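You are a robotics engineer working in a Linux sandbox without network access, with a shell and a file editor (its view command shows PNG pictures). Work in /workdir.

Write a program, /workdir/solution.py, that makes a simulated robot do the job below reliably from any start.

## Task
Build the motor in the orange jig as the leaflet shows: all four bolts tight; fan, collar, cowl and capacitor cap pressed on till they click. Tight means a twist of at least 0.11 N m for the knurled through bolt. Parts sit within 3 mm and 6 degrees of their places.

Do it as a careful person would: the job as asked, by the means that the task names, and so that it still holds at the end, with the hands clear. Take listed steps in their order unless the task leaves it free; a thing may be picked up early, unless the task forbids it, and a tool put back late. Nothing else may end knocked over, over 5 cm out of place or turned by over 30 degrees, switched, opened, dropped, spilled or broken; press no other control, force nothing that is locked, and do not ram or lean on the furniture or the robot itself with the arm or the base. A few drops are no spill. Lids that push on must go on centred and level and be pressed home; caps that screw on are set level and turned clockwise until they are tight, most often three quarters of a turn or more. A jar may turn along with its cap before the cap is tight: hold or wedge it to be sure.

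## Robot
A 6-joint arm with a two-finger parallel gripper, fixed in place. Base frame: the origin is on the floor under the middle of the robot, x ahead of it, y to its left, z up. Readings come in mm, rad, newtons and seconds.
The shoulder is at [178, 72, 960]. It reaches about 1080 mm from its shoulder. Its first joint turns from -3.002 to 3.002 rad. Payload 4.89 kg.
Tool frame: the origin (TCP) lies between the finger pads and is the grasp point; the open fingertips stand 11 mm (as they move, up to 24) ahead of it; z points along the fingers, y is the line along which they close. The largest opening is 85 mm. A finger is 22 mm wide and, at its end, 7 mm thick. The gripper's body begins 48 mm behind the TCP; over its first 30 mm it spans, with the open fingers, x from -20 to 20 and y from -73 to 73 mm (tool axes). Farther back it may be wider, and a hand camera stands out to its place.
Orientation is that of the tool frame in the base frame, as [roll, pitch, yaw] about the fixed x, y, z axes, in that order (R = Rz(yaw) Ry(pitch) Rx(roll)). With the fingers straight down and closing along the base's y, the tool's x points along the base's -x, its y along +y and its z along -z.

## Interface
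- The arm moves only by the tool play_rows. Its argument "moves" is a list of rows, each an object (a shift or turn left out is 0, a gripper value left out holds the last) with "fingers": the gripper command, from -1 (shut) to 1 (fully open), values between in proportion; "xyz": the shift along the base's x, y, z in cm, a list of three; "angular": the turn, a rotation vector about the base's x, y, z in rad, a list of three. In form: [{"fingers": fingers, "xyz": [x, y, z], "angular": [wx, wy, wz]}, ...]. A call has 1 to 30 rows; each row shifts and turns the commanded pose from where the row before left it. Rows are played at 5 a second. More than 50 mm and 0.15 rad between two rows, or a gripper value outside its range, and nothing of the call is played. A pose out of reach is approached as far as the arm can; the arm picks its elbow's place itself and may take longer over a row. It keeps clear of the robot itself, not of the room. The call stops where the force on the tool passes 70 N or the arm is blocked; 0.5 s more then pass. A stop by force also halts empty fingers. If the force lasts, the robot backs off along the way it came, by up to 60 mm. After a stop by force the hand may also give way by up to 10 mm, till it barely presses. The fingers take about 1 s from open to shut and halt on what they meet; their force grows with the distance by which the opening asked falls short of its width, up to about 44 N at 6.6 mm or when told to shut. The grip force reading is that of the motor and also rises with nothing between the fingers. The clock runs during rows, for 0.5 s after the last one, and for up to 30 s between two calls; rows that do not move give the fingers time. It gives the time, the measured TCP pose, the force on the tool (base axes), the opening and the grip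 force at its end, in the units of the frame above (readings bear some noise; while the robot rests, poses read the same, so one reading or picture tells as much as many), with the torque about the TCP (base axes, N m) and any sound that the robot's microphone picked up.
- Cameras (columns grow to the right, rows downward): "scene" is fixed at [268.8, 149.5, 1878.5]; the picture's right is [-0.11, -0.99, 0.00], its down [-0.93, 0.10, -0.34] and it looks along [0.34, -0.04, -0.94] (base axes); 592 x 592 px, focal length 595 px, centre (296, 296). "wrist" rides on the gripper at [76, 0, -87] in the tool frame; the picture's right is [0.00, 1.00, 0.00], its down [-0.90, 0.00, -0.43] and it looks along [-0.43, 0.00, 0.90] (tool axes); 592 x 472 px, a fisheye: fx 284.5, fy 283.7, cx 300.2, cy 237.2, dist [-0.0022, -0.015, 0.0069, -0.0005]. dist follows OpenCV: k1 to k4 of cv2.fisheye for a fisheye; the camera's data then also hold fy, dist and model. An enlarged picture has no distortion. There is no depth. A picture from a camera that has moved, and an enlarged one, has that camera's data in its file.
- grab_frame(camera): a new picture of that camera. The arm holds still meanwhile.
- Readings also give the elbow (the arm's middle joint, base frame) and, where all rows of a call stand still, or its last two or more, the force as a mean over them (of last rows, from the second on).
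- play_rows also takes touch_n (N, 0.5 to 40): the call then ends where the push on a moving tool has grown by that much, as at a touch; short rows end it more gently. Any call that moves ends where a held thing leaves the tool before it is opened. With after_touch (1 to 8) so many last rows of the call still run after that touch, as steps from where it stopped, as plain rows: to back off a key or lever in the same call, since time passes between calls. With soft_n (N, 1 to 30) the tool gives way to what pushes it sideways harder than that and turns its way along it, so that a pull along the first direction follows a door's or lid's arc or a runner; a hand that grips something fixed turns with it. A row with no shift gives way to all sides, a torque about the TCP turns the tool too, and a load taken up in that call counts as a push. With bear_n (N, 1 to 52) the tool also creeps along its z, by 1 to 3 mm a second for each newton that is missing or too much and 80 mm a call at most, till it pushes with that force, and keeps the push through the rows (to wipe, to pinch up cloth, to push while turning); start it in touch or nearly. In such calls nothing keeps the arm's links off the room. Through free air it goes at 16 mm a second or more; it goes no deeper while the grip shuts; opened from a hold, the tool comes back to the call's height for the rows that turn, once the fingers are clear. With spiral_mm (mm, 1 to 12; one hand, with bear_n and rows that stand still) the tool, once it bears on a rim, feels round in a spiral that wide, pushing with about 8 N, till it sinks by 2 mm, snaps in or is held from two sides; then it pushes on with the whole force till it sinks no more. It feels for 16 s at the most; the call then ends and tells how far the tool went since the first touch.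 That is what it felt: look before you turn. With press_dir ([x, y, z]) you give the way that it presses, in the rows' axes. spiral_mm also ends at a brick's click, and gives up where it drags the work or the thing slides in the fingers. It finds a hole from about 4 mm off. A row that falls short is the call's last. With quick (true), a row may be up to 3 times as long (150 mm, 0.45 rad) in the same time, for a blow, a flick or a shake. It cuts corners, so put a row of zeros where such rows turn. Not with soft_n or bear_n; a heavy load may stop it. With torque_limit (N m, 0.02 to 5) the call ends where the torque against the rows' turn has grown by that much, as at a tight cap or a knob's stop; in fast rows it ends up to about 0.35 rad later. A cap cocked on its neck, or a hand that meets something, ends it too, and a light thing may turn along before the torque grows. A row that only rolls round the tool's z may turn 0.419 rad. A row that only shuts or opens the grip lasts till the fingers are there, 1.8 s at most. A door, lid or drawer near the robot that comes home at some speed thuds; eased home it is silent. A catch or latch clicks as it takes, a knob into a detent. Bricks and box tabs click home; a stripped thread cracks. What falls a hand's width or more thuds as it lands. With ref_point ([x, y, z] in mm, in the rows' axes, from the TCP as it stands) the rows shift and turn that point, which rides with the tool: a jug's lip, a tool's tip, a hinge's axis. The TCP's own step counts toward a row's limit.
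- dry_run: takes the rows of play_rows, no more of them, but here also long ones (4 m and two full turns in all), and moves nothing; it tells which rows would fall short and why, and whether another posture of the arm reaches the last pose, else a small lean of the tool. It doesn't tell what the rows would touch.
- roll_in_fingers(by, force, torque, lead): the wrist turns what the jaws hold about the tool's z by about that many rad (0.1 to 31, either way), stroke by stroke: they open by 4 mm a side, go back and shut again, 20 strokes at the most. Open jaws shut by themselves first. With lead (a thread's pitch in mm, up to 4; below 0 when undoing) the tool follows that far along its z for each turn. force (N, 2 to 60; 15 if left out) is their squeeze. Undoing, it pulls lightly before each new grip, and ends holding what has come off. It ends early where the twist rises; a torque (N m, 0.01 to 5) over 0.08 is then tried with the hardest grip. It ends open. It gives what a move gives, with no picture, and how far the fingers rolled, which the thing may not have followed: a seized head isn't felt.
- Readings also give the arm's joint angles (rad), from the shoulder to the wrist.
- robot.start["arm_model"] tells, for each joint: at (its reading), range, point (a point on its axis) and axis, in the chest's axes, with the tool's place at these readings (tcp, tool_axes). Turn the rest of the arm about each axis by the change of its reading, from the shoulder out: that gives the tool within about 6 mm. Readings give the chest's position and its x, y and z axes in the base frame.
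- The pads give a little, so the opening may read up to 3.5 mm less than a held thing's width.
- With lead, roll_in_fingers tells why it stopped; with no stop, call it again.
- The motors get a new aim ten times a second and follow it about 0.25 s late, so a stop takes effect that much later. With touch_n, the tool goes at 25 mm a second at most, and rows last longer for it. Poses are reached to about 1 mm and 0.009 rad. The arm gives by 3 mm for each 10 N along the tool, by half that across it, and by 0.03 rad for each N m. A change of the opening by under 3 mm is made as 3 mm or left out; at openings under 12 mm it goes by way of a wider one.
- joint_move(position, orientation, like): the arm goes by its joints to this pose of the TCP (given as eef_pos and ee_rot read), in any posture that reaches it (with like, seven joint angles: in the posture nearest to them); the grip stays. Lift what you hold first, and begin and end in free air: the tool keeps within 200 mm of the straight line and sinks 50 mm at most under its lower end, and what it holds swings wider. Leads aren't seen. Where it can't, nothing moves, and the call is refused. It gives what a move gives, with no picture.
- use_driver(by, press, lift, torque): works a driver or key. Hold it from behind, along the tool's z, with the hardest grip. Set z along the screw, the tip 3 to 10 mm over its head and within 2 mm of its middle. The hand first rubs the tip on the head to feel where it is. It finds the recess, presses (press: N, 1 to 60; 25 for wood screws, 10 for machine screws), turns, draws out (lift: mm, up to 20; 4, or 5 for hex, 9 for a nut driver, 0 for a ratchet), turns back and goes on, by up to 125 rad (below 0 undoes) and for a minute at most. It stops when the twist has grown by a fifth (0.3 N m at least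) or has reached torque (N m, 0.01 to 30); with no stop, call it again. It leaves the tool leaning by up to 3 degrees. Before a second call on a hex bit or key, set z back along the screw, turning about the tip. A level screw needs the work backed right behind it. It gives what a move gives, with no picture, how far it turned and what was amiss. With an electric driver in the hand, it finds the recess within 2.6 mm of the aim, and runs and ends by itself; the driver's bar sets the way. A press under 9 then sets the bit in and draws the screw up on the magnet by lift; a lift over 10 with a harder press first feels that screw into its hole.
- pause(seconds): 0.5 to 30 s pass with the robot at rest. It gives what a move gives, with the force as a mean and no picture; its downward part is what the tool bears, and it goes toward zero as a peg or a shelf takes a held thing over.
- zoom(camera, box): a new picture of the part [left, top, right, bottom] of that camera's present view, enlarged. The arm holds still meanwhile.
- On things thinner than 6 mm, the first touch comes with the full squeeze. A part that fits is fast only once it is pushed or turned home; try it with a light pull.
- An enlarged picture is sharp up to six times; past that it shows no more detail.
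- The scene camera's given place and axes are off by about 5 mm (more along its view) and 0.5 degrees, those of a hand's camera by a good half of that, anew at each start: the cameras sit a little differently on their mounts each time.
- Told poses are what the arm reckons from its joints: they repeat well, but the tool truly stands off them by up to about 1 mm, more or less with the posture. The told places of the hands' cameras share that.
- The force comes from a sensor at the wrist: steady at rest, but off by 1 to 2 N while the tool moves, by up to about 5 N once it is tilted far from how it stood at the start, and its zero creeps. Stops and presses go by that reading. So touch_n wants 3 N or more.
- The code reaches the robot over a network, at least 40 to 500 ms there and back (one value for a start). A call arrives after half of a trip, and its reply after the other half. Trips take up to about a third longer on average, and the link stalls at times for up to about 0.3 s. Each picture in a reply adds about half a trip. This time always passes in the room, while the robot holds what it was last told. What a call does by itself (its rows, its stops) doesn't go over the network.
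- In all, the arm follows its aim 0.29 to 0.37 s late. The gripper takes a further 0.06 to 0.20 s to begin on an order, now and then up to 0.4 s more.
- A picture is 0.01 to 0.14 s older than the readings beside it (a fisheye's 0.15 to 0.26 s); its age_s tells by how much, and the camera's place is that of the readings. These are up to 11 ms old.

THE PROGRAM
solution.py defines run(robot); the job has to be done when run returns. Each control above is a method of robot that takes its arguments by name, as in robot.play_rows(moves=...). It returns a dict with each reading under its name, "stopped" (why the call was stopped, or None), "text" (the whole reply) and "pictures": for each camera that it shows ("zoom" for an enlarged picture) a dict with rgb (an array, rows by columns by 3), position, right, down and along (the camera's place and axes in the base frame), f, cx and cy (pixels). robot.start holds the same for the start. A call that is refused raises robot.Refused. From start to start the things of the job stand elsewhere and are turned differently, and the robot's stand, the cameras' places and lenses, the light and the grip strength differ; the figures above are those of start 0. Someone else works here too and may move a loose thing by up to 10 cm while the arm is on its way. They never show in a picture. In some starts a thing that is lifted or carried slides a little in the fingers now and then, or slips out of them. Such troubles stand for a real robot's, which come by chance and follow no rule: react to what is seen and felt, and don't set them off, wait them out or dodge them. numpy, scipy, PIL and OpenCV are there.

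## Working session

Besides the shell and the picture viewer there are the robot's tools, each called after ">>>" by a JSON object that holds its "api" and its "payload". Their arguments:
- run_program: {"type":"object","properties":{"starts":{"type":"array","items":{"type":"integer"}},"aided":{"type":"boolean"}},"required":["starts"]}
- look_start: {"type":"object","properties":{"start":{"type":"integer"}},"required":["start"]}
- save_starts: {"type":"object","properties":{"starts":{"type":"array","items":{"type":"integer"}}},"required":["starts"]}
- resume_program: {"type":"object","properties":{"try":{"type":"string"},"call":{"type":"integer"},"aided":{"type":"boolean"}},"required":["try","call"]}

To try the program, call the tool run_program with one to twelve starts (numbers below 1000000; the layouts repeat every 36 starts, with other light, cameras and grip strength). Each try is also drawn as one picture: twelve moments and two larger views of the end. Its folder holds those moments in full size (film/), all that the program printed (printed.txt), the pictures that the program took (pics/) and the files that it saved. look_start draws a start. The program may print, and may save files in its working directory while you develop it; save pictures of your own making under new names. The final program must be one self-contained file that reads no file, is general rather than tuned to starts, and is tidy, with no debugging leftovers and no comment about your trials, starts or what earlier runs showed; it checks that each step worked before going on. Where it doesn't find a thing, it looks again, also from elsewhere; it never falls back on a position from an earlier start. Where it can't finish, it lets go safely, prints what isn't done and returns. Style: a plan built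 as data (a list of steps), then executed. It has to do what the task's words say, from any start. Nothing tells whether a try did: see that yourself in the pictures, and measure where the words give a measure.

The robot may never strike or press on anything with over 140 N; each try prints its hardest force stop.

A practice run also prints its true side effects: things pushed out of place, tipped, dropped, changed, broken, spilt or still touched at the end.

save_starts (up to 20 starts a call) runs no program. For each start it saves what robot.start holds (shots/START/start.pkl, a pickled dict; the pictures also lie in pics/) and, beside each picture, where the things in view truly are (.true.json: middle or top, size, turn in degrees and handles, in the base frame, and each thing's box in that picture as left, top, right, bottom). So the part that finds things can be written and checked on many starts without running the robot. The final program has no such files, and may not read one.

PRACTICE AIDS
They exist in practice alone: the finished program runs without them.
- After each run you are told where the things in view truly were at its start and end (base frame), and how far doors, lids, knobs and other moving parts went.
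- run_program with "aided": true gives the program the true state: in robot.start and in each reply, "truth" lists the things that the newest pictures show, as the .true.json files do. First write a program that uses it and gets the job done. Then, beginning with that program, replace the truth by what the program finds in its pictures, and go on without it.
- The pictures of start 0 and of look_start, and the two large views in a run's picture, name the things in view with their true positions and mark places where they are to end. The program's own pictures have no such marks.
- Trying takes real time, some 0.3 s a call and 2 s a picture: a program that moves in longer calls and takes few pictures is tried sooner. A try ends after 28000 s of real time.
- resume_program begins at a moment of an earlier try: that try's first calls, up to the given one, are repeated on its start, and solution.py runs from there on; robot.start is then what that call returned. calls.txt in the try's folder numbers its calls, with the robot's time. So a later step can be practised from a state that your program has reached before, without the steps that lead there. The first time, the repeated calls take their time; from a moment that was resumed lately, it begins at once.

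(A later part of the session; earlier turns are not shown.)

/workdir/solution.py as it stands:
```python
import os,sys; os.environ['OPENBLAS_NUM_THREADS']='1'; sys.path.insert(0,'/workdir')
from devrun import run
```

>>> {"api": "run_program", "payload": {"starts": [360,363,365,369,374,377,381,389,371,379,385,392], "aided": true}}

```text
start 360: the program ran to its end; ended at 910 s after 440 calls; force stops 0; side effects: none; picture: runs/051_start360/film.png
truly, at the start (base frame, mm): front end shield middle [555.0, 239.0, 749.0], turned -123.0 degrees; ball bearing middle [782.0, 107.0, 744.0], turned 162.0 degrees; teal motor stator middle [742.0, 222.0, 777.0], turned 80.0 degrees; motor rotor middle [881.0, -272.0, 760.0], turned -8.0 degrees; brass spacer sleeve middle [782.0, -226.0, 749.0], turned -174.0 degrees; ball bearing middle [599.0, -10.0, 744.0], turned 15.0 degrees; red fibre washer middle [521.0, -300.0, 755.0], turned -75.0 degrees; rear end shield middle [556.0, 500.0, 750.0], turned -27.0 degrees; white run capacitor middle [635.0, -345.0, 767.0], turned -75.0 degrees; knurled through bolt middle [710.0, -146.0, 790.0], turned -90.0 degrees; knurled through bolt middle [710.0, -178.0, 790.0], turned -90.0 degrees; knurled through bolt middle [710.0, -210.0, 790.0], turned -90.0 degrees; knurled through bolt middle [710.0, -242.0, 790.0], turned -90.0 degrees; white cooling fan middle [556.0, -172.0, 751.0], turned 92.0 degrees; black fan collar middle [702.0, -5.0, 744.0], turned 35.0 degrees; teal fan cowl middle [712.0, 501.0, 769.0], turned -25.0 degrees
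truly, at the end (base frame, mm): front end shield middle [620.0, 70.0, 783.0], turned 180.0 degrees; teal motor stator middle [621.0, 59.0, 819.0], turned -90.0 degrees; motor rotor middle [620.0, 69.0, 826.0], turned 84.0 degrees; rear end shield middle [621.0, 70.0, 860.0], turned -90.0 degrees; white run capacitor middle [635.0, -345.0, 767.0], turned -75.0 degrees; knurled through bolt middle [653.0, 37.0, 828.0], turned -152.0 degrees; knurled through bolt middle [654.0, 103.0, 828.0], turned 137.0 degrees; knurled through bolt middle [588.0, 103.0, 828.0], turned 160.0 degrees; knurled through bolt middle [587.0, 37.0, 828.0], turned 110.0 degrees; white cooling fan middle [556.0, -172.0, 751.0], turned 92.0 degrees; black fan collar middle [702.0, -5.0, 744.0], turned 35.0 degrees; teal fan cowl middle [712.0, 501.0, 769.0], turned -25.0 degrees; black capacitor cap middle [629.0, -61.0, 747.0], turned -6.0 degrees; washer rest middle [521.0, -300.0, 747.0], turned -75.0 degrees; motor leaflet middle [939.0, 165.0, 873.0], turned -96.0 degrees
bolt 1: a part slipped out of the fingers
bolt 1: the fingers missed the bolt
bolt 2: a part slipped out of the fingers
bolt 3: a part slipped out of the fingers
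bolt 4: a part slipped out of the fingers
The motor is built.

start 363: the program ran to its end; ended at 3659 s after 1343 calls; force stops 0; side effects: none; picture: runs/051_start363/film.png
truly, at the start (base frame, mm): front end shield middle [308.0, 516.0, 749.0], turned 133.0 degrees; ball bearing middle [442.0, 392.0, 744.0], turned -148.0 degrees; teal motor stator middle [448.0, 587.0, 777.0], turned -52.0 degrees; motor rotor middle [655.0, 168.0, 760.0], turned -109.0 degrees; brass spacer sleeve middle [606.0, 395.0, 749.0], turned -17.0 degrees; ball bearing middle [678.0, 352.0, 744.0], turned 94.0 degrees; red fibre washer middle [591.0, 203.0, 755.0], turned -40.0 degrees; rear end shield middle [267.0, 649.0, 750.0], turned -165.0 degrees; white run capacitor middle [531.0, 354.0, 767.0], turned 18.0 degrees; knurled through bolt middle [747.0, 399.0, 790.0], turned -45.0 degrees; knurled through bolt middle [769.0, 376.0, 790.0], turned -45.0 degrees; knurled through bolt middle [792.0, 354.0, 790.0], turned -45.0 degrees; knurled through bolt middle [815.0, 331.0, 790.0], turned -45.0 degrees; white cooling fan middle [629.0, 536.0, 751.0], turned -60.0 degrees; black fan collar middle [795.0, 480.0, 744.0], turned 125.0 degrees; teal fan cowl middle [308.0, 821.0, 769.0], turned 69.0 degrees
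truly, at the end (base frame, mm): front end shield middle [531.0, 488.0, 783.0], turned 135.0 degrees; teal motor stator middle [539.0, 481.0, 819.0], turned -45.0 degrees; motor rotor middle [531.0, 488.0, 826.0], turned 131.0 degrees; rear end shield middle [531.0, 489.0, 860.0], turned 135.0 degrees; white run capacitor middle [531.0, 354.0, 767.0], turned 18.0 degrees; knurled through bolt middle [578.0, 488.0, 828.0], turned -110.0 degrees; knurled through bolt middle [531.0, 535.0, 828.0], turned -179.0 degrees; knurled through bolt middle [562.0, 419.0, 781.0], turned 108.0 degrees; knurled through bolt middle [815.0, 331.0, 790.0], turned -45.0 degrees; white cooling fan middle [629.0, 533.0, 751.0], turned -62.0 degrees; black fan collar middle [795.0, 480.0, 744.0], turned 125.0 degrees; teal fan cowl middle [308.0, 821.0, 769.0], turned 69.0 degrees; black capacitor cap middle [815.0, 426.0, 747.0], turned 175.0 degrees
front shield: a part slipped out of the fingers
front bearing: a part slipped out of the fingers
bolt 1: a part slipped out of the fingers
bolt 1: the bolt is not where it was
bolt 1: the bolt is not on its seat
bolt 2: a part slipped out of the fingers
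bolt 3: a part slipped out of the fingers
bolt 3: there is no room to take the bolt
bolt 3: there is no room to take the bolt
bolt 3: there is no room to take the bolt
bolt 3: not to be seen: bolt
bolt 3: not to be seen: bolt
bolt 3: not to be seen: bolt
bolt 3: not to be seen: bolt
Not done: bolt 3, bolt 4

start 365: the program ran to its end; ended at 3566 s after 1324 calls; force stops 0; side effects: none; picture: runs/051_start365/film.png
truly, at the start (base frame, mm): front end shield middle [372.0, 898.0, 749.0], turned -150.0 degrees; ball bearing middle [782.0, 375.0, 744.0], turned 31.0 degrees; teal motor stator middle [406.0, 706.0, 777.0], turned 88.0 degrees; motor rotor middle [891.0, 337.0, 760.0], turned -26.0 degrees; brass spacer sleeve middle [565.0, 459.0, 749.0], turned 133.0 degrees; ball bearing middle [750.0, 276.0, 744.0], turned 103.0 degrees; red fibre washer middle [703.0, 231.0, 755.0], turned -41.0 degrees; rear end shield middle [426.0, 506.0, 750.0], turned 134.0 degrees; white run capacitor middle [712.0, 423.0, 767.0], turned 147.0 degrees; knurled through bolt middle [747.0, 470.0, 790.0], turned -45.0 degrees; knurled through bolt middle [769.0, 447.0, 790.0], turned -45.0 degrees; knurled through bolt middle [792.0, 424.0, 790.0], turned -45.0 degrees; knurled through bolt middle [815.0, 402.0, 790.0], turned -45.0 degrees; white cooling fan middle [625.0, 354.0, 751.0], turned 164.0 degrees; black fan collar middle [669.0, 652.0, 744.0], turned -33.0 degrees; teal fan cowl middle [218.0, 776.0, 769.0], turned -109.0 degrees
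truly, at the end (base frame, mm): front end shield middle [530.0, 559.0, 783.0], turned -135.0 degrees; teal motor stator middle [538.0, 550.0, 819.0], turned -46.0 degrees; motor rotor middle [530.0, 558.0, 826.0], turned 161.0 degrees; rear end shield middle [530.0, 558.0, 860.0], turned 134.0 degrees; white run capacitor middle [712.0, 423.0, 767.0], turned 147.0 degrees; knurled through bolt middle [577.0, 558.0, 828.0], turned -75.0 degrees; knurled through bolt middle [531.0, 605.0, 828.0], turned -121.0 degrees; knurled through bolt middle [484.0, 559.0, 828.0], turned 89.0 degrees; knurled through bolt middle [601.0, 446.0, 786.0], turned -24.0 degrees; white cooling fan middle [625.0, 354.0, 751.0], turned 164.0 degrees; black fan collar middle [669.0, 652.0, 744.0], turned -33.0 degrees; teal fan cowl middle [218.0, 776.0, 769.0], turned -109.0 degrees; black capacitor cap middle [486.0, 433.0, 747.0], turned 122.0 degrees
rotor: a part slipped out of the fingers
bolt 1: a part slipped out of the fingers
bolt 1: the bolt is not on its seat
bolt 2: a part slipped out of the fingers
bolt 2: the bolt does not sit right
bolt 3: a part slipped out of the fingers
bolt 4: a part slipped out of the fingers
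bolt 4: not to be seen: bolt
bolt 4: not to be seen: bolt
bolt 4: there is no room to take the bolt
bolt 4: there is no room to take the bolt
bolt 4: not to be seen: bolt
bolt 4: the bolt is not where it was
bolt 4: there is no room to take the bolt
Not done: bolt 4

start 369: the program ran to its end; ended at 792 s after 412 calls; force stops 0; side effects: none; picture: runs/051_start369/film.png
truly, at the start (base frame, mm): front end shield middle [496.0, -344.0, 749.0], turned 7.0 degrees; ball bearing middle [452.0, -830.0, 744.0], turned 41.0 degrees; teal motor stator middle [644.0, -368.0, 777.0], turned 47.0 degrees; motor rotor middle [325.0, -500.0, 760.0], turned 21.0 degrees; brass spacer sleeve middle [296.0, -599.0, 749.0], turned 80.0 degrees; ball bearing middle [522.0, -726.0, 744.0], turned 169.0 degrees; red fibre washer middle [184.0, -682.0, 755.0], turned -161.0 degrees; rear end shield middle [726.0, -207.0, 750.0], turned -136.0 degrees; white run capacitor middle [260.0, -563.0, 767.0], turned 32.0 degrees; knurled through bolt middle [399.0, -747.0, 790.0], turned -135.0 degrees; knurled through bolt middle [376.0, -769.0, 790.0], turned -135.0 degrees; knurled through bolt middle [354.0, -792.0, 790.0], turned -135.0 degrees; knurled through bolt middle [331.0, -815.0, 790.0], turned -135.0 degrees; white cooling fan middle [202.0, -854.0, 751.0], turned -82.0 degrees; black fan collar middle [589.0, -615.0, 744.0], turned 65.0 degrees; teal fan cowl middle [867.0, -316.0, 769.0], turned -98.0 degrees
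truly, at the end (base frame, mm): front end shield middle [487.0, -530.0, 783.0], turned -45.0 degrees; teal motor stator middle [479.0, -538.0, 819.0], turned -135.0 degrees; motor rotor middle [488.0, -530.0, 826.0], turned 40.0 degrees; red fibre washer middle [488.0, -530.0, 864.0], turned -129.0 degrees; rear end shield middle [487.0, -531.0, 860.0], turned -135.0 degrees; white run capacitor middle [260.0, -563.0, 767.0], turned 32.0 degrees; knurled through bolt middle [487.0, -577.0, 828.0], turned 46.0 degrees; knurled through bolt middle [534.0, -531.0, 828.0], turned 136.0 degrees; knurled through bolt middle [488.0, -484.0, 828.0], turned -166.0 degrees; knurled through bolt middle [441.0, -530.0, 828.0], turned -106.0 degrees; black fan collar middle [589.0, -615.0, 744.0], turned 65.0 degrees; teal fan cowl middle [867.0, -316.0, 769.0], turned -98.0 degrees; black capacitor cap middle [293.0, -683.0, 747.0], turned -44.0 degrees; motor leaflet middle [730.0, -765.0, 873.0], turned -135.0 degrees
bolt 1: a part slipped out of the fingers
bolt 1: the bolt is not on its seat
bolt 2: a part slipped out of the fingers
bolt 2: the bolt does not sit right
bolt 3: a part slipped out of the fingers
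bolt 4: a part slipped out of the fingers
The motor is built.

start 374: the program ran to its end; ended at 2908 s after 1288 calls; force stops 0; side effects: none; picture: runs/051_start374/film.png
truly, at the start (base frame, mm): front end shield middle [404.0, 578.0, 749.0], turned 85.0 degrees; ball bearing middle [435.0, 458.0, 744.0], turned -131.0 degrees; teal motor stator middle [462.0, 812.0, 777.0], turned 134.0 degrees; motor rotor middle [553.0, 451.0, 760.0], turned -139.0 degrees; brass spacer sleeve middle [840.0, 375.0, 749.0], turned -86.0 degrees; ball bearing middle [530.0, 383.0, 744.0], turned -128.0 degrees; red fibre washer middle [678.0, 364.0, 755.0], turned -19.0 degrees; rear end shield middle [205.0, 774.0, 750.0], turned -15.0 degrees; white run capacitor middle [660.0, 488.0, 767.0], turned 70.0 degrees; knurled through bolt middle [747.0, 540.0, 790.0], turned -45.0 degrees; knurled through bolt middle [769.0, 518.0, 790.0], turned -45.0 degrees; knurled through bolt middle [792.0, 495.0, 790.0], turned -45.0 degrees; knurled through bolt middle [815.0, 472.0, 790.0], turned -45.0 degrees; white cooling fan middle [762.0, 285.0, 751.0], turned 133.0 degrees; black fan collar middle [767.0, 409.0, 744.0], turned 73.0 degrees; teal fan cowl middle [333.0, 958.0, 769.0], turned -165.0 degrees
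truly, at the end (base frame, mm): front end shield middle [530.0, 630.0, 783.0], turned 45.0 degrees; teal motor stator middle [538.0, 622.0, 819.0], turned -45.0 degrees; motor rotor middle [530.0, 630.0, 826.0], turned 129.0 degrees; rear end shield middle [530.0, 630.0, 860.0], turned -45.0 degrees; white run capacitor middle [660.0, 488.0, 767.0], turned 70.0 degrees; knurled through bolt middle [592.0, 601.0, 784.0], turned 51.0 degrees; knurled through bolt middle [769.0, 518.0, 790.0], turned -45.0 degrees; knurled through bolt middle [792.0, 495.0, 790.0], turned -45.0 degrees; knurled through bolt middle [815.0, 472.0, 790.0], turned -45.0 degrees; white cooling fan middle [762.0, 285.0, 751.0], turned 133.0 degrees; black fan collar middle [767.0, 409.0, 744.0], turned 73.0 degrees; teal fan cowl middle [333.0, 958.0, 769.0], turned -165.0 degrees; black capacitor cap middle [733.0, 468.0, 747.0], turned -105.0 degrees
rotor upright in the rack: a part slipped out of the fingers
bolt 1: a part slipped out of the fingers
bolt 1: there is no room to take the bolt
bolt 1: not to be seen: bolt
bolt 1: not to be seen: bolt
bolt 1: not to be seen: bolt
bolt 1: not to be seen: bolt
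bolt 1: not to be seen: bolt
bolt 1: not to be seen: bolt
Not done: bolt 1, bolt 2, bolt 3, bolt 4

start 377: the program ran to its end; ended at 2626 s after 1087 calls; force stops 0; side effects: none; picture: runs/051_start377/film.png
truly, at the start (base frame, mm): front end shield middle [614.0, 425.0, 749.0], turned 25.0 degrees; ball bearing middle [438.0, 622.0, 744.0], turned -26.0 degrees; teal motor stator middle [559.0, 696.0, 777.0], turned 73.0 degrees; motor rotor middle [670.0, 322.0, 760.0], turned 135.0 degrees; brass spacer sleeve middle [757.0, 390.0, 749.0], turned -152.0 degrees; ball bearing middle [762.0, 152.0, 744.0], turned 13.0 degrees; red fibre washer middle [702.0, 246.0, 755.0], turned -50.0 degrees; rear end shield middle [332.0, 694.0, 750.0], turned 54.0 degrees; white run capacitor middle [806.0, 216.0, 767.0], turned 135.0 degrees; knurled through bolt middle [817.0, 470.0, 790.0], turned -45.0 degrees; knurled through bolt middle [840.0, 447.0, 790.0], turned -45.0 degrees; knurled through bolt middle [863.0, 424.0, 790.0], turned -45.0 degrees; knurled through bolt middle [885.0, 402.0, 790.0], turned -45.0 degrees; white cooling fan middle [715.0, 590.0, 751.0], turned 10.0 degrees; black fan collar middle [948.0, 500.0, 744.0], turned 98.0 degrees; teal fan cowl middle [513.0, 907.0, 769.0], turned -134.0 degrees
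truly, at the end (base frame, mm): front end shield middle [601.0, 558.0, 783.0], turned 45.0 degrees; teal motor stator middle [610.0, 550.0, 819.0], turned -45.0 degrees; motor rotor middle [601.0, 558.0, 826.0], turned 144.0 degrees; rear end shield middle [602.0, 558.0, 860.0], turned 45.0 degrees; white run capacitor middle [806.0, 216.0, 767.0], turned 135.0 degrees; knurled through bolt middle [648.0, 558.0, 828.0], turned -161.0 degrees; knurled through bolt middle [601.0, 605.0, 828.0], turned -1.0 degrees; knurled through bolt middle [554.0, 558.0, 828.0], turned -104.0 degrees; knurled through bolt middle [601.0, 512.0, 828.0], turned 153.0 degrees; white cooling fan middle [716.0, 589.0, 751.0], turned 7.0 degrees; black fan collar middle [948.0, 500.0, 744.0], turned 98.0 degrees; teal fan cowl middle [513.0, 907.0, 769.0], turned -134.0 degrees; black capacitor cap middle [565.0, 336.0, 747.0], turned 164.0 degrees; washer rest middle [702.0, 246.0, 747.0], turned -50.0 degrees; motor leaflet middle [847.0, 759.0, 873.0], turned -37.0 degrees
rear bearing: the bearing is not where it was
bolt 1: a part slipped out of the fingers
bolt 2: a part slipped out of the fingers
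bolt 2: the bolt does not sit right
bolt 3: a part slipped out of the fingers
bolt 3: not to be seen: bolt
bolt 3: not to be seen: bolt
bolt 3: the bolt is not where it was
bolt 3: not to be seen: bolt
bolt 3: not to be seen: bolt
bolt 4: a part slipped out of the fingers
The motor is built.

start 381: the program ran to its end; ended at 4094 s after 1312 calls; force stops 0; side effects: none; picture: runs/051_start381/film.png
truly, at the start (base frame, mm): front end shield middle [604.0, -145.0, 749.0], turned -39.0 degrees; ball bearing middle [362.0, -455.0, 744.0], turned -57.0 degrees; teal motor stator middle [729.0, -273.0, 777.0], turned -123.0 degrees; motor rotor middle [546.0, -523.0, 760.0], turned 168.0 degrees; brass spacer sleeve middle [411.0, -341.0, 749.0], turned 130.0 degrees; ball bearing middle [254.0, -362.0, 744.0], turned 102.0 degrees; red fibre washer middle [255.0, -546.0, 755.0], turned -148.0 degrees; rear end shield middle [789.0, -35.0, 750.0], turned 138.0 degrees; white run capacitor middle [338.0, -284.0, 767.0], turned 20.0 degrees; knurled through bolt middle [470.0, -534.0, 790.0], turned -135.0 degrees; knurled through bolt middle [447.0, -557.0, 790.0], turned -135.0 degrees; knurled through bolt middle [424.0, -580.0, 790.0], turned -135.0 degrees; knurled through bolt middle [402.0, -602.0, 790.0], turned -135.0 degrees; white cooling fan middle [641.0, -435.0, 751.0], turned -48.0 degrees; black fan collar middle [584.0, -239.0, 744.0], turned 154.0 degrees; teal fan cowl middle [922.0, -161.0, 769.0], turned -157.0 degrees
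truly, at the end (base frame, mm): front end shield middle [559.0, -319.0, 783.0], turned -45.0 degrees; teal motor stator middle [551.0, -327.0, 819.0], turned -135.0 degrees; motor rotor middle [559.0, -319.0, 826.0], turned 22.0 degrees; rear end shield middle [560.0, -319.0, 860.0], turned 135.0 degrees; white run capacitor middle [338.0, -284.0, 767.0], turned 20.0 degrees; knurled through bolt middle [559.0, -365.0, 828.0], turned -127.0 degrees; knurled through bolt middle [608.0, -339.0, 819.0], turned -103.0 degrees; knurled through bolt middle [424.0, -580.0, 790.0], turned -135.0 degrees; knurled through bolt middle [402.0, -602.0, 790.0], turned -135.0 degrees; white cooling fan middle [641.0, -435.0, 751.0], turned -48.0 degrees; black fan collar middle [584.0, -239.0, 744.0], turned 154.0 degrees; teal fan cowl middle [922.0, -161.0, 769.0], turned -157.0 degrees; black capacitor cap middle [495.0, -420.0, 747.0], turned -70.0 degrees; washer rest middle [255.0, -546.0, 747.0], turned -148.0 degrees
bolt 1: a part slipped out of the fingers
bolt 1: the bolt is not on its seat
bolt 2: a part slipped out of the fingers
bolt 2: not to be seen: bolt
bolt 2: not to be seen: bolt
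bolt 2: not to be seen: bolt
bolt 2: not to be seen: bolt
bolt 2: the bolt is not where it was
bolt 2: not to be seen: bolt
bolt 2: not to be seen: bolt
Not done: bolt 2, bolt 3, bolt 4

start 389: the program ran to its end; ended at 2996 s after 1016 calls; force stops 0; side effects: none; picture: runs/051_start389/film.png
truly, at the start (base frame, mm): front end shield middle [423.0, 487.0, 749.0], turned 43.0 degrees; ball bearing middle [670.0, 686.0, 744.0], turned 41.0 degrees; teal motor stator middle [324.0, 611.0, 777.0], turned 148.0 degrees; motor rotor middle [576.0, 658.0, 760.0], turned 51.0 degrees; brass spacer sleeve middle [720.0, 428.0, 749.0], turned -84.0 degrees; ball bearing middle [852.0, 234.0, 744.0], turned -158.0 degrees; red fibre washer middle [705.0, 310.0, 755.0], turned -32.0 degrees; rear end shield middle [243.0, 831.0, 750.0], turned -93.0 degrees; white run capacitor middle [488.0, 426.0, 767.0], turned 70.0 degrees; knurled through bolt middle [711.0, 505.0, 790.0], turned -45.0 degrees; knurled through bolt middle [734.0, 483.0, 790.0], turned -45.0 degrees; knurled through bolt middle [756.0, 460.0, 790.0], turned -45.0 degrees; knurled through bolt middle [779.0, 437.0, 790.0], turned -45.0 degrees; white cooling fan middle [565.0, 517.0, 751.0], turned -155.0 degrees; black fan collar middle [590.0, 686.0, 744.0], turned 23.0 degrees; teal fan cowl middle [441.0, 831.0, 769.0], turned -39.0 degrees
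truly, at the end (base frame, mm): front end shield middle [495.0, 594.0, 783.0], turned 45.0 degrees; ball bearing middle [495.0, 594.0, 791.0], turned 40.0 degrees; teal motor stator middle [504.0, 586.0, 819.0], turned -45.0 degrees; motor rotor middle [506.0, 591.0, 873.0], turned 57.0 degrees; brass spacer sleeve middle [720.0, 428.0, 749.0], turned -84.0 degrees; ball bearing middle [852.0, 234.0, 744.0], turned -158.0 degrees; red fibre washer middle [705.0, 310.0, 755.0], turned -32.0 degrees; rear end shield middle [243.0, 831.0, 750.0], turned -93.0 degrees; white run capacitor middle [488.0, 426.0, 767.0], turned 70.0 degrees; knurled through bolt middle [711.0, 505.0, 790.0], turned -45.0 degrees; knurled through bolt middle [734.0, 483.0, 790.0], turned -45.0 degrees; knurled through bolt middle [756.0, 460.0, 790.0], turned -45.0 degrees; knurled through bolt middle [779.0, 437.0, 790.0], turned -45.0 degrees; white cooling fan middle [565.0, 517.0, 751.0], turned -155.0 degrees; black fan collar middle [590.0, 686.0, 744.0], turned 23.0 degrees; teal fan cowl middle [441.0, 831.0, 769.0], turned -39.0 degrees
front shield: a part slipped out of the fingers
rotor: a part slipped out of the fingers
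rotor: not to be seen: rotor
rotor: not to be seen: rotor
rotor: not to be seen: rotor
rotor: not to be seen: rotor
rotor: not to be seen: rotor
rotor: not to be seen: rotor
rotor: not to be seen: rotor
Not done: rotor, sleeve, rear bearing, washer, rear shield, bolt 1, bolt 2, bolt 3, bolt 4

start 371: the program ran to its end; ended at 1534 s after 783 calls; force stops 0; side effects: none; picture: runs/051_start371/film.png
truly, at the start (base frame, mm): front end shield middle [343.0, 434.0, 749.0], turned 138.0 degrees; ball bearing middle [602.0, 446.0, 744.0], turned -52.0 degrees; teal motor stator middle [384.0, 652.0, 777.0], turned 165.0 degrees; motor rotor middle [830.0, 204.0, 760.0], turned 156.0 degrees; brass spacer sleeve middle [725.0, 445.0, 749.0], turned -13.0 degrees; ball bearing middle [494.0, 265.0, 744.0], turned -58.0 degrees; red fibre washer middle [541.0, 171.0, 755.0], turned -49.0 degrees; rear end shield middle [148.0, 683.0, 750.0], turned -151.0 degrees; white run capacitor middle [802.0, 324.0, 767.0], turned -115.0 degrees; knurled through bolt middle [711.0, 363.0, 790.0], turned -45.0 degrees; knurled through bolt middle [734.0, 341.0, 790.0], turned -45.0 degrees; knurled through bolt middle [757.0, 318.0, 790.0], turned -45.0 degrees; knurled through bolt middle [779.0, 296.0, 790.0], turned -45.0 degrees; white cooling fan middle [629.0, 294.0, 751.0], turned 165.0 degrees; black fan collar middle [758.0, 402.0, 744.0], turned -143.0 degrees; teal fan cowl middle [327.0, 862.0, 769.0], turned -114.0 degrees
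truly, at the end (base frame, mm): front end shield middle [495.0, 452.0, 783.0], turned 135.0 degrees; teal motor stator middle [504.0, 445.0, 819.0], turned -45.0 degrees; motor rotor middle [496.0, 453.0, 826.0], turned 131.0 degrees; ball bearing middle [496.0, 453.0, 858.0], turned -43.0 degrees; rear end shield middle [148.0, 683.0, 750.0], turned -151.0 degrees; white run capacitor middle [802.0, 324.0, 767.0], turned -115.0 degrees; knurled through bolt middle [711.0, 363.0, 790.0], turned -45.0 degrees; knurled through bolt middle [734.0, 341.0, 790.0], turned -45.0 degrees; knurled through bolt middle [757.0, 318.0, 790.0], turned -45.0 degrees; knurled through bolt middle [779.0, 296.0, 790.0], turned -45.0 degrees; white cooling fan middle [629.0, 294.0, 751.0], turned 165.0 degrees; black fan collar middle [758.0, 402.0, 744.0], turned -143.0 degrees; teal fan cowl middle [327.0, 862.0, 769.0], turned -114.0 degrees; black capacitor cap middle [688.0, 206.0, 747.0], turned -135.0 degrees
front bearing: a part slipped out of the fingers
sleeve: a part slipped out of the fingers
washer: a part slipped out of the fingers
washer: not to be seen: washer
washer: not to be seen: washer
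washer: not to be seen: washer
washer: not to be seen: washer
washer: not to be seen: washer
washer: not to be seen: washer
washer: not to be seen: washer
Not done: washer, rear shield, fan, collar, cowl, capacitor, capacitor cap, hands clear

start 379: the program ran to its end; ended at 2688 s after 991 calls; force stops 0; side effects: none; picture: runs/051_start379/film.png
truly, at the start (base frame, mm): front end shield middle [599.0, -48.0, 749.0], turned 7.0 degrees; ball bearing middle [656.0, -522.0, 744.0], turned 107.0 degrees; teal motor stator middle [780.0, -96.0, 777.0], turned 132.0 degrees; motor rotor middle [634.0, -282.0, 760.0], turned -94.0 degrees; brass spacer sleeve middle [693.0, -254.0, 749.0], turned 59.0 degrees; ball bearing middle [686.0, -405.0, 744.0], turned -127.0 degrees; red fibre washer middle [506.0, -494.0, 755.0], turned -66.0 degrees; rear end shield middle [601.0, 111.0, 750.0], turned -150.0 degrees; white run capacitor middle [623.0, -451.0, 767.0], turned 15.0 degrees; knurled through bolt middle [760.0, -396.0, 790.0], turned -90.0 degrees; knurled through bolt middle [760.0, -428.0, 790.0], turned -90.0 degrees; knurled through bolt middle [760.0, -460.0, 790.0], turned -90.0 degrees; knurled through bolt middle [760.0, -492.0, 790.0], turned -90.0 degrees; white cooling fan middle [548.0, -193.0, 751.0], turned -79.0 degrees; black fan collar middle [631.0, -367.0, 744.0], turned 83.0 degrees; teal fan cowl middle [851.0, 153.0, 769.0], turned -85.0 degrees
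truly, at the end (base frame, mm): front end shield middle [669.0, -180.0, 783.0], turned 0.0 degrees; ball bearing middle [656.0, -522.0, 744.0], turned 107.0 degrees; teal motor stator middle [872.0, -41.0, 777.0], turned 45.0 degrees; motor rotor middle [554.0, -303.0, 760.0], turned -98.0 degrees; brass spacer sleeve middle [693.0, -254.0, 749.0], turned 59.0 degrees; ball bearing middle [669.0, -180.0, 791.0], turned -106.0 degrees; red fibre washer middle [506.0, -494.0, 755.0], turned -66.0 degrees; rear end shield middle [601.0, 111.0, 750.0], turned -150.0 degrees; white run capacitor middle [623.0, -451.0, 767.0], turned 15.0 degrees; knurled through bolt middle [760.0, -396.0, 790.0], turned -90.0 degrees; knurled through bolt middle [760.0, -428.0, 790.0], turned -90.0 degrees; knurled through bolt middle [760.0, -460.0, 790.0], turned -90.0 degrees; knurled through bolt middle [760.0, -492.0, 790.0], turned -90.0 degrees; white cooling fan middle [548.0, -193.0, 751.0], turned -79.0 degrees; black fan collar middle [631.0, -367.0, 744.0], turned 83.0 degrees; teal fan cowl middle [851.0, 153.0, 769.0], turned -85.0 degrees
front shield: a part slipped out of the fingers
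stator: a part slipped out of the fingers
stator: not to be seen: stator
stator: not to be seen: stator
stator: not to be seen: stator
stator: not to be seen: stator
stator: not to be seen: stator
stator: not to be seen: stator
stator: not to be seen: stator
Not done: stator, rotor upright in the rack, rotor, sleeve, rear bearing, washer, rear shield, fan, collar, cowl, capacitor, capacitor cap, hands clear

start 385: the program ran to its end; ended at 1721 s after 950 calls; force stops 0; side effects: none; picture: runs/051_start385/film.png
truly, at the start (base frame, mm): front end shield middle [213.0, 684.0, 749.0], turned 53.0 degrees; ball bearing middle [577.0, 317.0, 744.0], turned -140.0 degrees; teal motor stator middle [392.0, 713.0, 777.0], turned 6.0 degrees; motor rotor middle [841.0, 281.0, 760.0], turned -126.0 degrees; brass spacer sleeve middle [649.0, 417.0, 749.0], turned -94.0 degrees; ball bearing middle [811.0, 442.0, 744.0], turned -128.0 degrees; red fibre washer middle [507.0, 295.0, 755.0], turned -36.0 degrees; rear end shield middle [337.0, 508.0, 750.0], turned -50.0 degrees; white run capacitor middle [883.0, 536.0, 767.0], turned 77.0 degrees; knurled through bolt middle [676.0, 470.0, 790.0], turned -45.0 degrees; knurled through bolt middle [699.0, 447.0, 790.0], turned -45.0 degrees; knurled through bolt middle [721.0, 424.0, 790.0], turned -45.0 degrees; knurled through bolt middle [744.0, 402.0, 790.0], turned -45.0 degrees; white cooling fan middle [545.0, 491.0, 751.0], turned -105.0 degrees; black fan collar middle [449.0, 455.0, 744.0], turned -67.0 degrees; teal fan cowl middle [119.0, 788.0, 769.0], turned -148.0 degrees
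truly, at the end (base frame, mm): front end shield middle [459.0, 559.0, 783.0], turned 45.0 degrees; teal motor stator middle [467.0, 551.0, 819.0], turned -45.0 degrees; motor rotor middle [459.0, 559.0, 826.0], turned -18.0 degrees; brass spacer sleeve middle [502.0, 514.0, 803.0], turned -91.0 degrees; ball bearing middle [811.0, 442.0, 744.0], turned -128.0 degrees; red fibre washer middle [507.0, 295.0, 755.0], turned -36.0 degrees; rear end shield middle [337.0, 508.0, 750.0], turned -50.0 degrees; white run capacitor middle [883.0, 536.0, 767.0], turned 77.0 degrees; knurled through bolt middle [676.0, 470.0, 790.0], turned -45.0 degrees; knurled through bolt middle [699.0, 447.0, 790.0], turned -45.0 degrees; knurled through bolt middle [721.0, 424.0, 790.0], turned -45.0 degrees; knurled through bolt middle [744.0, 402.0, 790.0], turned -45.0 degrees; white cooling fan middle [546.0, 491.0, 751.0], turned -106.0 degrees; black fan collar middle [449.0, 455.0, 744.0], turned -67.0 degrees; teal fan cowl middle [119.0, 788.0, 769.0], turned -148.0 degrees; black capacitor cap middle [590.0, 201.0, 747.0], turned -127.0 degrees
front bearing: a part slipped out of the fingers
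rotor upright in the rack: the rotor is not where it was
sleeve: a part slipped out of the fingers
sleeve: not to be seen: sleeve
sleeve: not to be seen: sleeve
sleeve: not to be seen: sleeve
sleeve: not to be seen: sleeve
sleeve: not to be seen: sleeve
sleeve: not to be seen: sleeve
sleeve: not to be seen: sleeve
Not done: sleeve, rear bearing, washer, rear shield, fan, collar, cowl, capacitor, capacitor cap, hands clear

start 392: the program ran to its end; ended at 2251 s after 952 calls; force stops 0; side effects: none; picture: runs/051_start392/film.png
truly, at the start (base frame, mm): front end shield middle [277.0, 464.0, 749.0], turned 62.0 degrees; ball bearing middle [442.0, 430.0, 744.0], turned -32.0 degrees; teal motor stator middle [363.0, 642.0, 777.0], turned 46.0 degrees; motor rotor middle [795.0, 238.0, 760.0], turned -128.0 degrees; brass spacer sleeve middle [360.0, 394.0, 749.0], turned 7.0 degrees; ball bearing middle [660.0, 204.0, 744.0], turned -132.0 degrees; red fibre washer middle [512.0, 204.0, 755.0], turned -11.0 degrees; rear end shield middle [194.0, 575.0, 750.0], turned 147.0 degrees; white run capacitor middle [839.0, 349.0, 767.0], turned -169.0 degrees; knurled through bolt middle [641.0, 434.0, 790.0], turned -45.0 degrees; knurled through bolt middle [663.0, 412.0, 790.0], turned -45.0 degrees; knurled through bolt middle [686.0, 389.0, 790.0], turned -45.0 degrees; knurled through bolt middle [709.0, 366.0, 790.0], turned -45.0 degrees; white cooling fan middle [481.0, 336.0, 751.0], turned 45.0 degrees; black fan collar middle [745.0, 132.0, 744.0], turned -99.0 degrees; teal fan cowl middle [242.0, 842.0, 769.0], turned 99.0 degrees
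truly, at the end (base frame, mm): front end shield middle [424.0, 523.0, 783.0], turned 135.0 degrees; teal motor stator middle [432.0, 516.0, 819.0], turned -45.0 degrees; motor rotor middle [424.0, 524.0, 826.0], turned 144.0 degrees; brass spacer sleeve middle [425.0, 524.0, 844.0], turned -27.0 degrees; ball bearing middle [424.0, 524.0, 858.0], turned -87.0 degrees; red fibre washer middle [425.0, 524.0, 864.0], turned -24.0 degrees; rear end shield middle [330.0, 670.0, 750.0], turned -80.0 degrees; white run capacitor middle [839.0, 349.0, 767.0], turned -169.0 degrees; knurled through bolt middle [641.0, 434.0, 790.0], turned -45.0 degrees; knurled through bolt middle [663.0, 412.0, 790.0], turned -45.0 degrees; knurled through bolt middle [686.0, 389.0, 790.0], turned -45.0 degrees; knurled through bolt middle [709.0, 366.0, 790.0], turned -45.0 degrees; white cooling fan middle [481.0, 336.0, 751.0], turned 45.0 degrees; black fan collar middle [745.0, 132.0, 744.0], turned -99.0 degrees; teal fan cowl middle [242.0, 842.0, 769.0], turned 99.0 degrees; black capacitor cap middle [584.0, 389.0, 747.0], turned 66.0 degrees
front shield: a part slipped out of the fingers
sleeve: a part slipped out of the fingers
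washer: a part slipped out of the fingers
rear shield: a part slipped out of the fingers
rear shield: not to be seen: rear shield
rear shield: not to be seen: rear shield
rear shield: not to be seen: rear shield
rear shield: not to be seen: rear shield
rear shield: not to be seen: rear shield
rear shield: not to be seen: rear shield
rear shield: not to be seen: rear shield
Not done: rear shield, fan, collar, cowl, capacitor, capacitor cap, hands clear
```

```bash
cd /workdir && ls && wc -l src/*.py solution.py old/built_046.py && cat build.py && diff -rq src old/src_046
```

```text
__pycache__
audit.py
ba0.py
ba1.py
build.py
colstat.py
data
dev.py
devrun.py
devsol.py
e40.py
e41.py
e42.py
ed.py
exp1.py
faults.json
geo.py
geo1.pkl
grip.pkl
he0.npy
lib0.py
mont.py
obs0.pkl
old
pics
refine.py
res341.py
runs
rv.py
rz.py
s2.py
s3.py
s4.py
scan.py
shots
show.sh
sm.sh
solution.py
src
start0
t1.py
t10.py
t11.py
t12.py
t2.py
t20.py
t21.py
t22.py
t23.py
t24.py
t25.py
t26.py
t27.py
t28.py
t29.py
t3.py
t30.py
t31.py
t32.py
t33.py
t34.py
t35.py
t36.py
t37.py
t38.py
t39.py
t4.py
t40.py
t41.py
t42.py
t5.py
t6.py
t7.py
t8.py
t9.py
x1.py
x2.py
   231 src/a_arm.py
   194 src/b_shapes.py
   265 src/c_vision.py
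   193 src/d_bench.py
   140 src/e_finder.py
    31 src/f_eye.py
   388 src/g_hands.py
   225 src/h_scout.py
   272 src/i_job.py
     2 solution.py
  1893 old/built_046.py
  3834 total
"""Concatenates src/*.py into one self-contained file."""
import glob,re,sys
out=[open('/workdir/src/head.txt').read().rstrip('\n')]
for f in sorted(glob.glob('/workdir/src/[a-z]_*.py')):
    lines=[l for l in open(f).read().split('\n') if not l.rstrip().endswith('# dev')]
    out.append('\n'.join(lines).strip('\n'))
text=out[0]+'\n'+'\n\n\n'.join(out[1:])+'\n'
open(sys.argv[1] if len(sys.argv)>1 else '/workdir/solution.py','w').write(text)
Files src/__pycache__/a_arm.cpython-313.pyc and old/src_046/__pycache__/a_arm.cpython-313.pyc differ
Files src/__pycache__/b_shapes.cpython-313.pyc and old/src_046/__pycache__/b_shapes.cpython-313.pyc differ
Files src/__pycache__/c_vision.cpython-313.pyc and old/src_046/__pycache__/c_vision.cpython-313.pyc differ
Files src/__pycache__/d_bench.cpython-313.pyc and old/src_046/__pycache__/d_bench.cpython-313.pyc differ
Files src/__pycache__/e_finder.cpython-313.pyc and old/src_046/__pycache__/e_finder.cpython-313.pyc differ
Files src/__pycache__/g_hands.cpython-313.pyc and old/src_046/__pycache__/g_hands.cpython-313.pyc differ
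Files src/__pycache__/h_scout.cpython-313.pyc and old/src_046/__pycache__/h_scout.cpython-313.pyc differ
Files src/__pycache__/i_job.cpython-313.pyc and old/src_046/__pycache__/i_job.cpython-313.pyc differ
Files src/c_vision.py and old/src_046/c_vision.py differ
Files src/d_bench.py and old/src_046/d_bench.py differ
Files src/e_finder.py and old/src_046/e_finder.py differ
Files src/g_hands.py and old/src_046/g_hands.py differ
Files src/h_scout.py and old/src_046/h_scout.py differ
```

```bash
cd /workdir && diff -ru old/src_046 src -x __pycache__ | head -220; cat faults.json | head -50
```

```text
diff -ru -x __pycache__ old/src_046/c_vision.py src/c_vision.py
--- old/src_046/c_vision.py	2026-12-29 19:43:48.691546905 +0000
+++ src/c_vision.py	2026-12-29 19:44:31.340649030 +0000
@@ -121,6 +121,20 @@
         return [(scores[rows[k], columns[k]], corner + cell * np.array([columns[k], rows[k], 0]))
                 for k in np.argsort(-scores[rows, columns])[:count]]
 
+    def streaks(self, name, z, length):
+        """The thin, straight streaks of this colour and length beside the known things, with the same ground on
+        both sides, the longest first: their two ends at this level."""
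+        image, middle = self.colour(name), self.on_level(np.array(self.rgb.shape[1::-1]) / 2, z)
+        least = int(length / self.grain(middle))
+        thin = (image * self.bare(middle) > 0.5) & (cv2.blur(image, (least // 2,) * 2) < 0.4)
+        lines, found = cv2.HoughLinesP(thin.astype(np.uint8), 1, 0.01, 2 * least // 3, None, least, least / 6), []
+        for start, end in [] if lines is None else self.on_level(lines.reshape(-1, 2, 2), z):
+            points, aside = np.linspace(start, end, 15), length / 4 * unit(np.cross(UP, end - start))
+            left, right = (np.median(sample(self.smooth, self.pixels(points + side * aside)), 0) for side in (1, -1))
+            if np.linalg.norm(unit(left) - unit(right)) < 0.025:
+                found.append(np.array([start, end]))
+        return sorted(found, key=lambda ends: -np.linalg.norm(ends[1] - ends[0]))
+
     def edges_of(self, shape, at):
         """The shape's edge points that this picture shows, their directions (base frame) and their share of all.
         The rings of a lying shape are seen edge on; of their points that fall together only one counts."""
diff -ru -x __pycache__ old/src_046/d_bench.py src/d_bench.py
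--- old/src_046/d_bench.py	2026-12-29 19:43:48.691346025 +0000
+++ src/d_bench.py	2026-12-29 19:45:45.476155636 +0000
@@ -25,6 +25,11 @@
     def lying(self):
         return bool(lean_of(self.at) > LYING)
 
+    @property
+    def shine(self):
+        """The share of its edges that it may fail to show: the slender parts mirror what is round them."""
+        return 0.07 * self.shape.slender * (1 + self.lying)
+
 
 def hand_balls(opening, tip):
     """Balls (x, y, z, radius in the tool frame) that cover the gripper and its camera."""
diff -ru -x __pycache__ old/src_046/e_finder.py src/e_finder.py
--- old/src_046/e_finder.py	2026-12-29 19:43:48.691573185 +0000
+++ src/e_finder.py	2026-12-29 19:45:45.475435466 +0000
@@ -3,7 +3,6 @@
 # ---------------------------------------------------------------- recognising things in pictures
 
 FLAT, PROPPED = False, True
-SHINY = 0.07  # the slender parts mirror what is round them, and show this much less of their edges
 
 
 def on_its_side(shape, place, bearing):
@@ -49,6 +48,15 @@
     return best_fit([view], shape, search([view], shape, guesses, 7 if lying else 3 + shape.radius / 15, keep=3), FLAT)
 
 
+def along_streak(view, shape, ends):
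+    """The pose of a slender thing whose shank lies along this streak, and how well it explains the picture."""
+    spare = max(shape.height - np.linalg.norm(ends[1] - ends[0]), 1)
+    guesses = [on_its_side(shape, start + (shape.toppled[0] - unseen) * level(bearing), bearing)
+               for start, end in (ends, ends[::-1]) for unseen in np.arange(0, spare, 4)
+               for bearing in np.arctan2(*(end - start)[1::-1]) + np.array([-0.04, 0, 0.04])]
+    return best_fit([view], shape, search([view], shape, guesses, 4, keep=4), FLAT)
+
+
 def likeness(view, shape, at, share):
     """How sure it is that the picture shows such a thing there. A lying one must also show its colour along its
     axis; the slender ones are shiny, and fewer of their edges are asked for."""
diff -ru -x __pycache__ old/src_046/g_hands.py src/g_hands.py
--- old/src_046/g_hands.py	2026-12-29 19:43:48.691626995 +0000
+++ src/g_hands.py	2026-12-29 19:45:45.476450776 +0000
@@ -140,7 +140,7 @@
             if better > max(share + 0.1, 0.62):
                 at, share = other, better
         self.seen("locate", view, thing, at, share)  # dev
-        thing.astray = share < 0.47 - SHINY * shape.slender * (1 + thing.lying)
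+        thing.astray = share < 0.47 - thing.shine
         if not thing.astray:
             thing.at = at
         return not thing.astray
diff -ru -x __pycache__ old/src_046/h_scout.py src/h_scout.py
--- old/src_046/h_scout.py	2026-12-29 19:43:48.691608765 +0000
+++ src/h_scout.py	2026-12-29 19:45:45.476683226 +0000
@@ -89,6 +89,10 @@
                 for place in free[:2 if thing.kind == "rotor" else 4]:
                     at, share = examine(view, shape, place, lying)
                     found.append((likeness(view, shape, at, share) - 0.15 * (foot in feet), at))
+        if thing.astray and shape.slender:
+            for ends in [ends for ends in view.streaks("grey", bench.table, 32) if bench.spans(ends).all()][:2]:
+                at, share = along_streak(view, shape, ends)
+                found.append((likeness(view, shape, at, share), at))
         if feet and shape.radius > 30 and all(worth < 0.6 for worth, _ in found):
             levels = bench.table + np.arange(15, max(feet) + 61, 25)
             near = [place for _, place in view.spots(shape.colours[:1] + shape.colours[-1:], levels.mean(), 3, 25)
@@ -173,7 +177,7 @@
             at, share = settled, its_share
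         for view in views: self.hands.seen("size", view, thing, at, share)  # dev
         thing.at = at
-        return min(share + SHINY * shape.slender, np.mean([likeness(view, shape, at, share) for view in views]))
+        return min(share + thing.shine, np.mean([likeness(view, shape, at, share) for view in views]))
 
     def sweep(self, sought):
         """Goes over the whole table until the sought things and the leaflet are found."""
{"360": {"drop": {"bolt 1": [0.55], "bolt 2": [0.65], "bolt 3": [0.5], "bolt 4": [0.7]}, "until": "bolt 4"}, "363": {"drop": {"bolt 1": [70], "bolt 2": [90], "bolt 3": [60], "bolt 4": [80]}, "until": "bolt 4"}, "365": {"drop": {"bolt 1": [0.6], "bolt 2": [50], "bolt 3": [0.45], "bolt 4": [100], "rotor": [0.5]}, "until": "bolt 4"}, "369": {"drop": {"bolt 1": [40], "bolt 2": [0.75], "bolt 3": [110], "bolt 4": [0.35]}, "until": "bolt 4"}, "374": {"drop": {"bolt 1": [0.7], "bolt 2": [0.3], "bolt 3": [75], "bolt 4": [55], "rotor upright in the rack": [0.6]}, "until": "bolt 4"}, "377": {"drop": {"bolt 1": [85], "bolt 2": [0.6], "bolt 3": [0.8], "bolt 4": [65]}, "until": "bolt 4"}, "381": {"drop": {"bolt 1": [0.5], "bolt 2": [30], "bolt 3": [0.65], "bolt 4": [95]}, "until": "bolt 4"}, "389": {"drop": {"bolt 1": [100], "bolt 2": [0.8], "bolt 3": [45], "bolt 4": [0.55], "rotor": [0.7]}, "until": "bolt 4"}, "371": {"skip": ["bolt"], "drop": {"front bearing": [0.6], "sleeve": [0.6], "washer": [0.7], "fan": [0.6], "collar": [0.6], "capacitor": [0.7], "capacitor cap": [0.6]}}, "379": {"skip": ["bolt"], "drop": {"front shield": [0.6], "stator": [0.5], "rear bearing": [0.7], "rear shield": [0.55], "cowl": [0.6], "capacitor cap": [0.8]}}, "385": {"skip": ["bolt"], "drop": {"front bearing": [0.8], "sleeve": [0.75], "rear bearing": [0.55], "fan": [0.7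], "collar": [0.75], "capacitor": [0.5]}}, "392": {"skip": ["bolt"], "drop": {"front shield": [0.75], "sleeve": [0.45], "washer": [0.5], "rear shield": [0.7], "cowl": [0.7], "capacitor": [0.85]}}}
```

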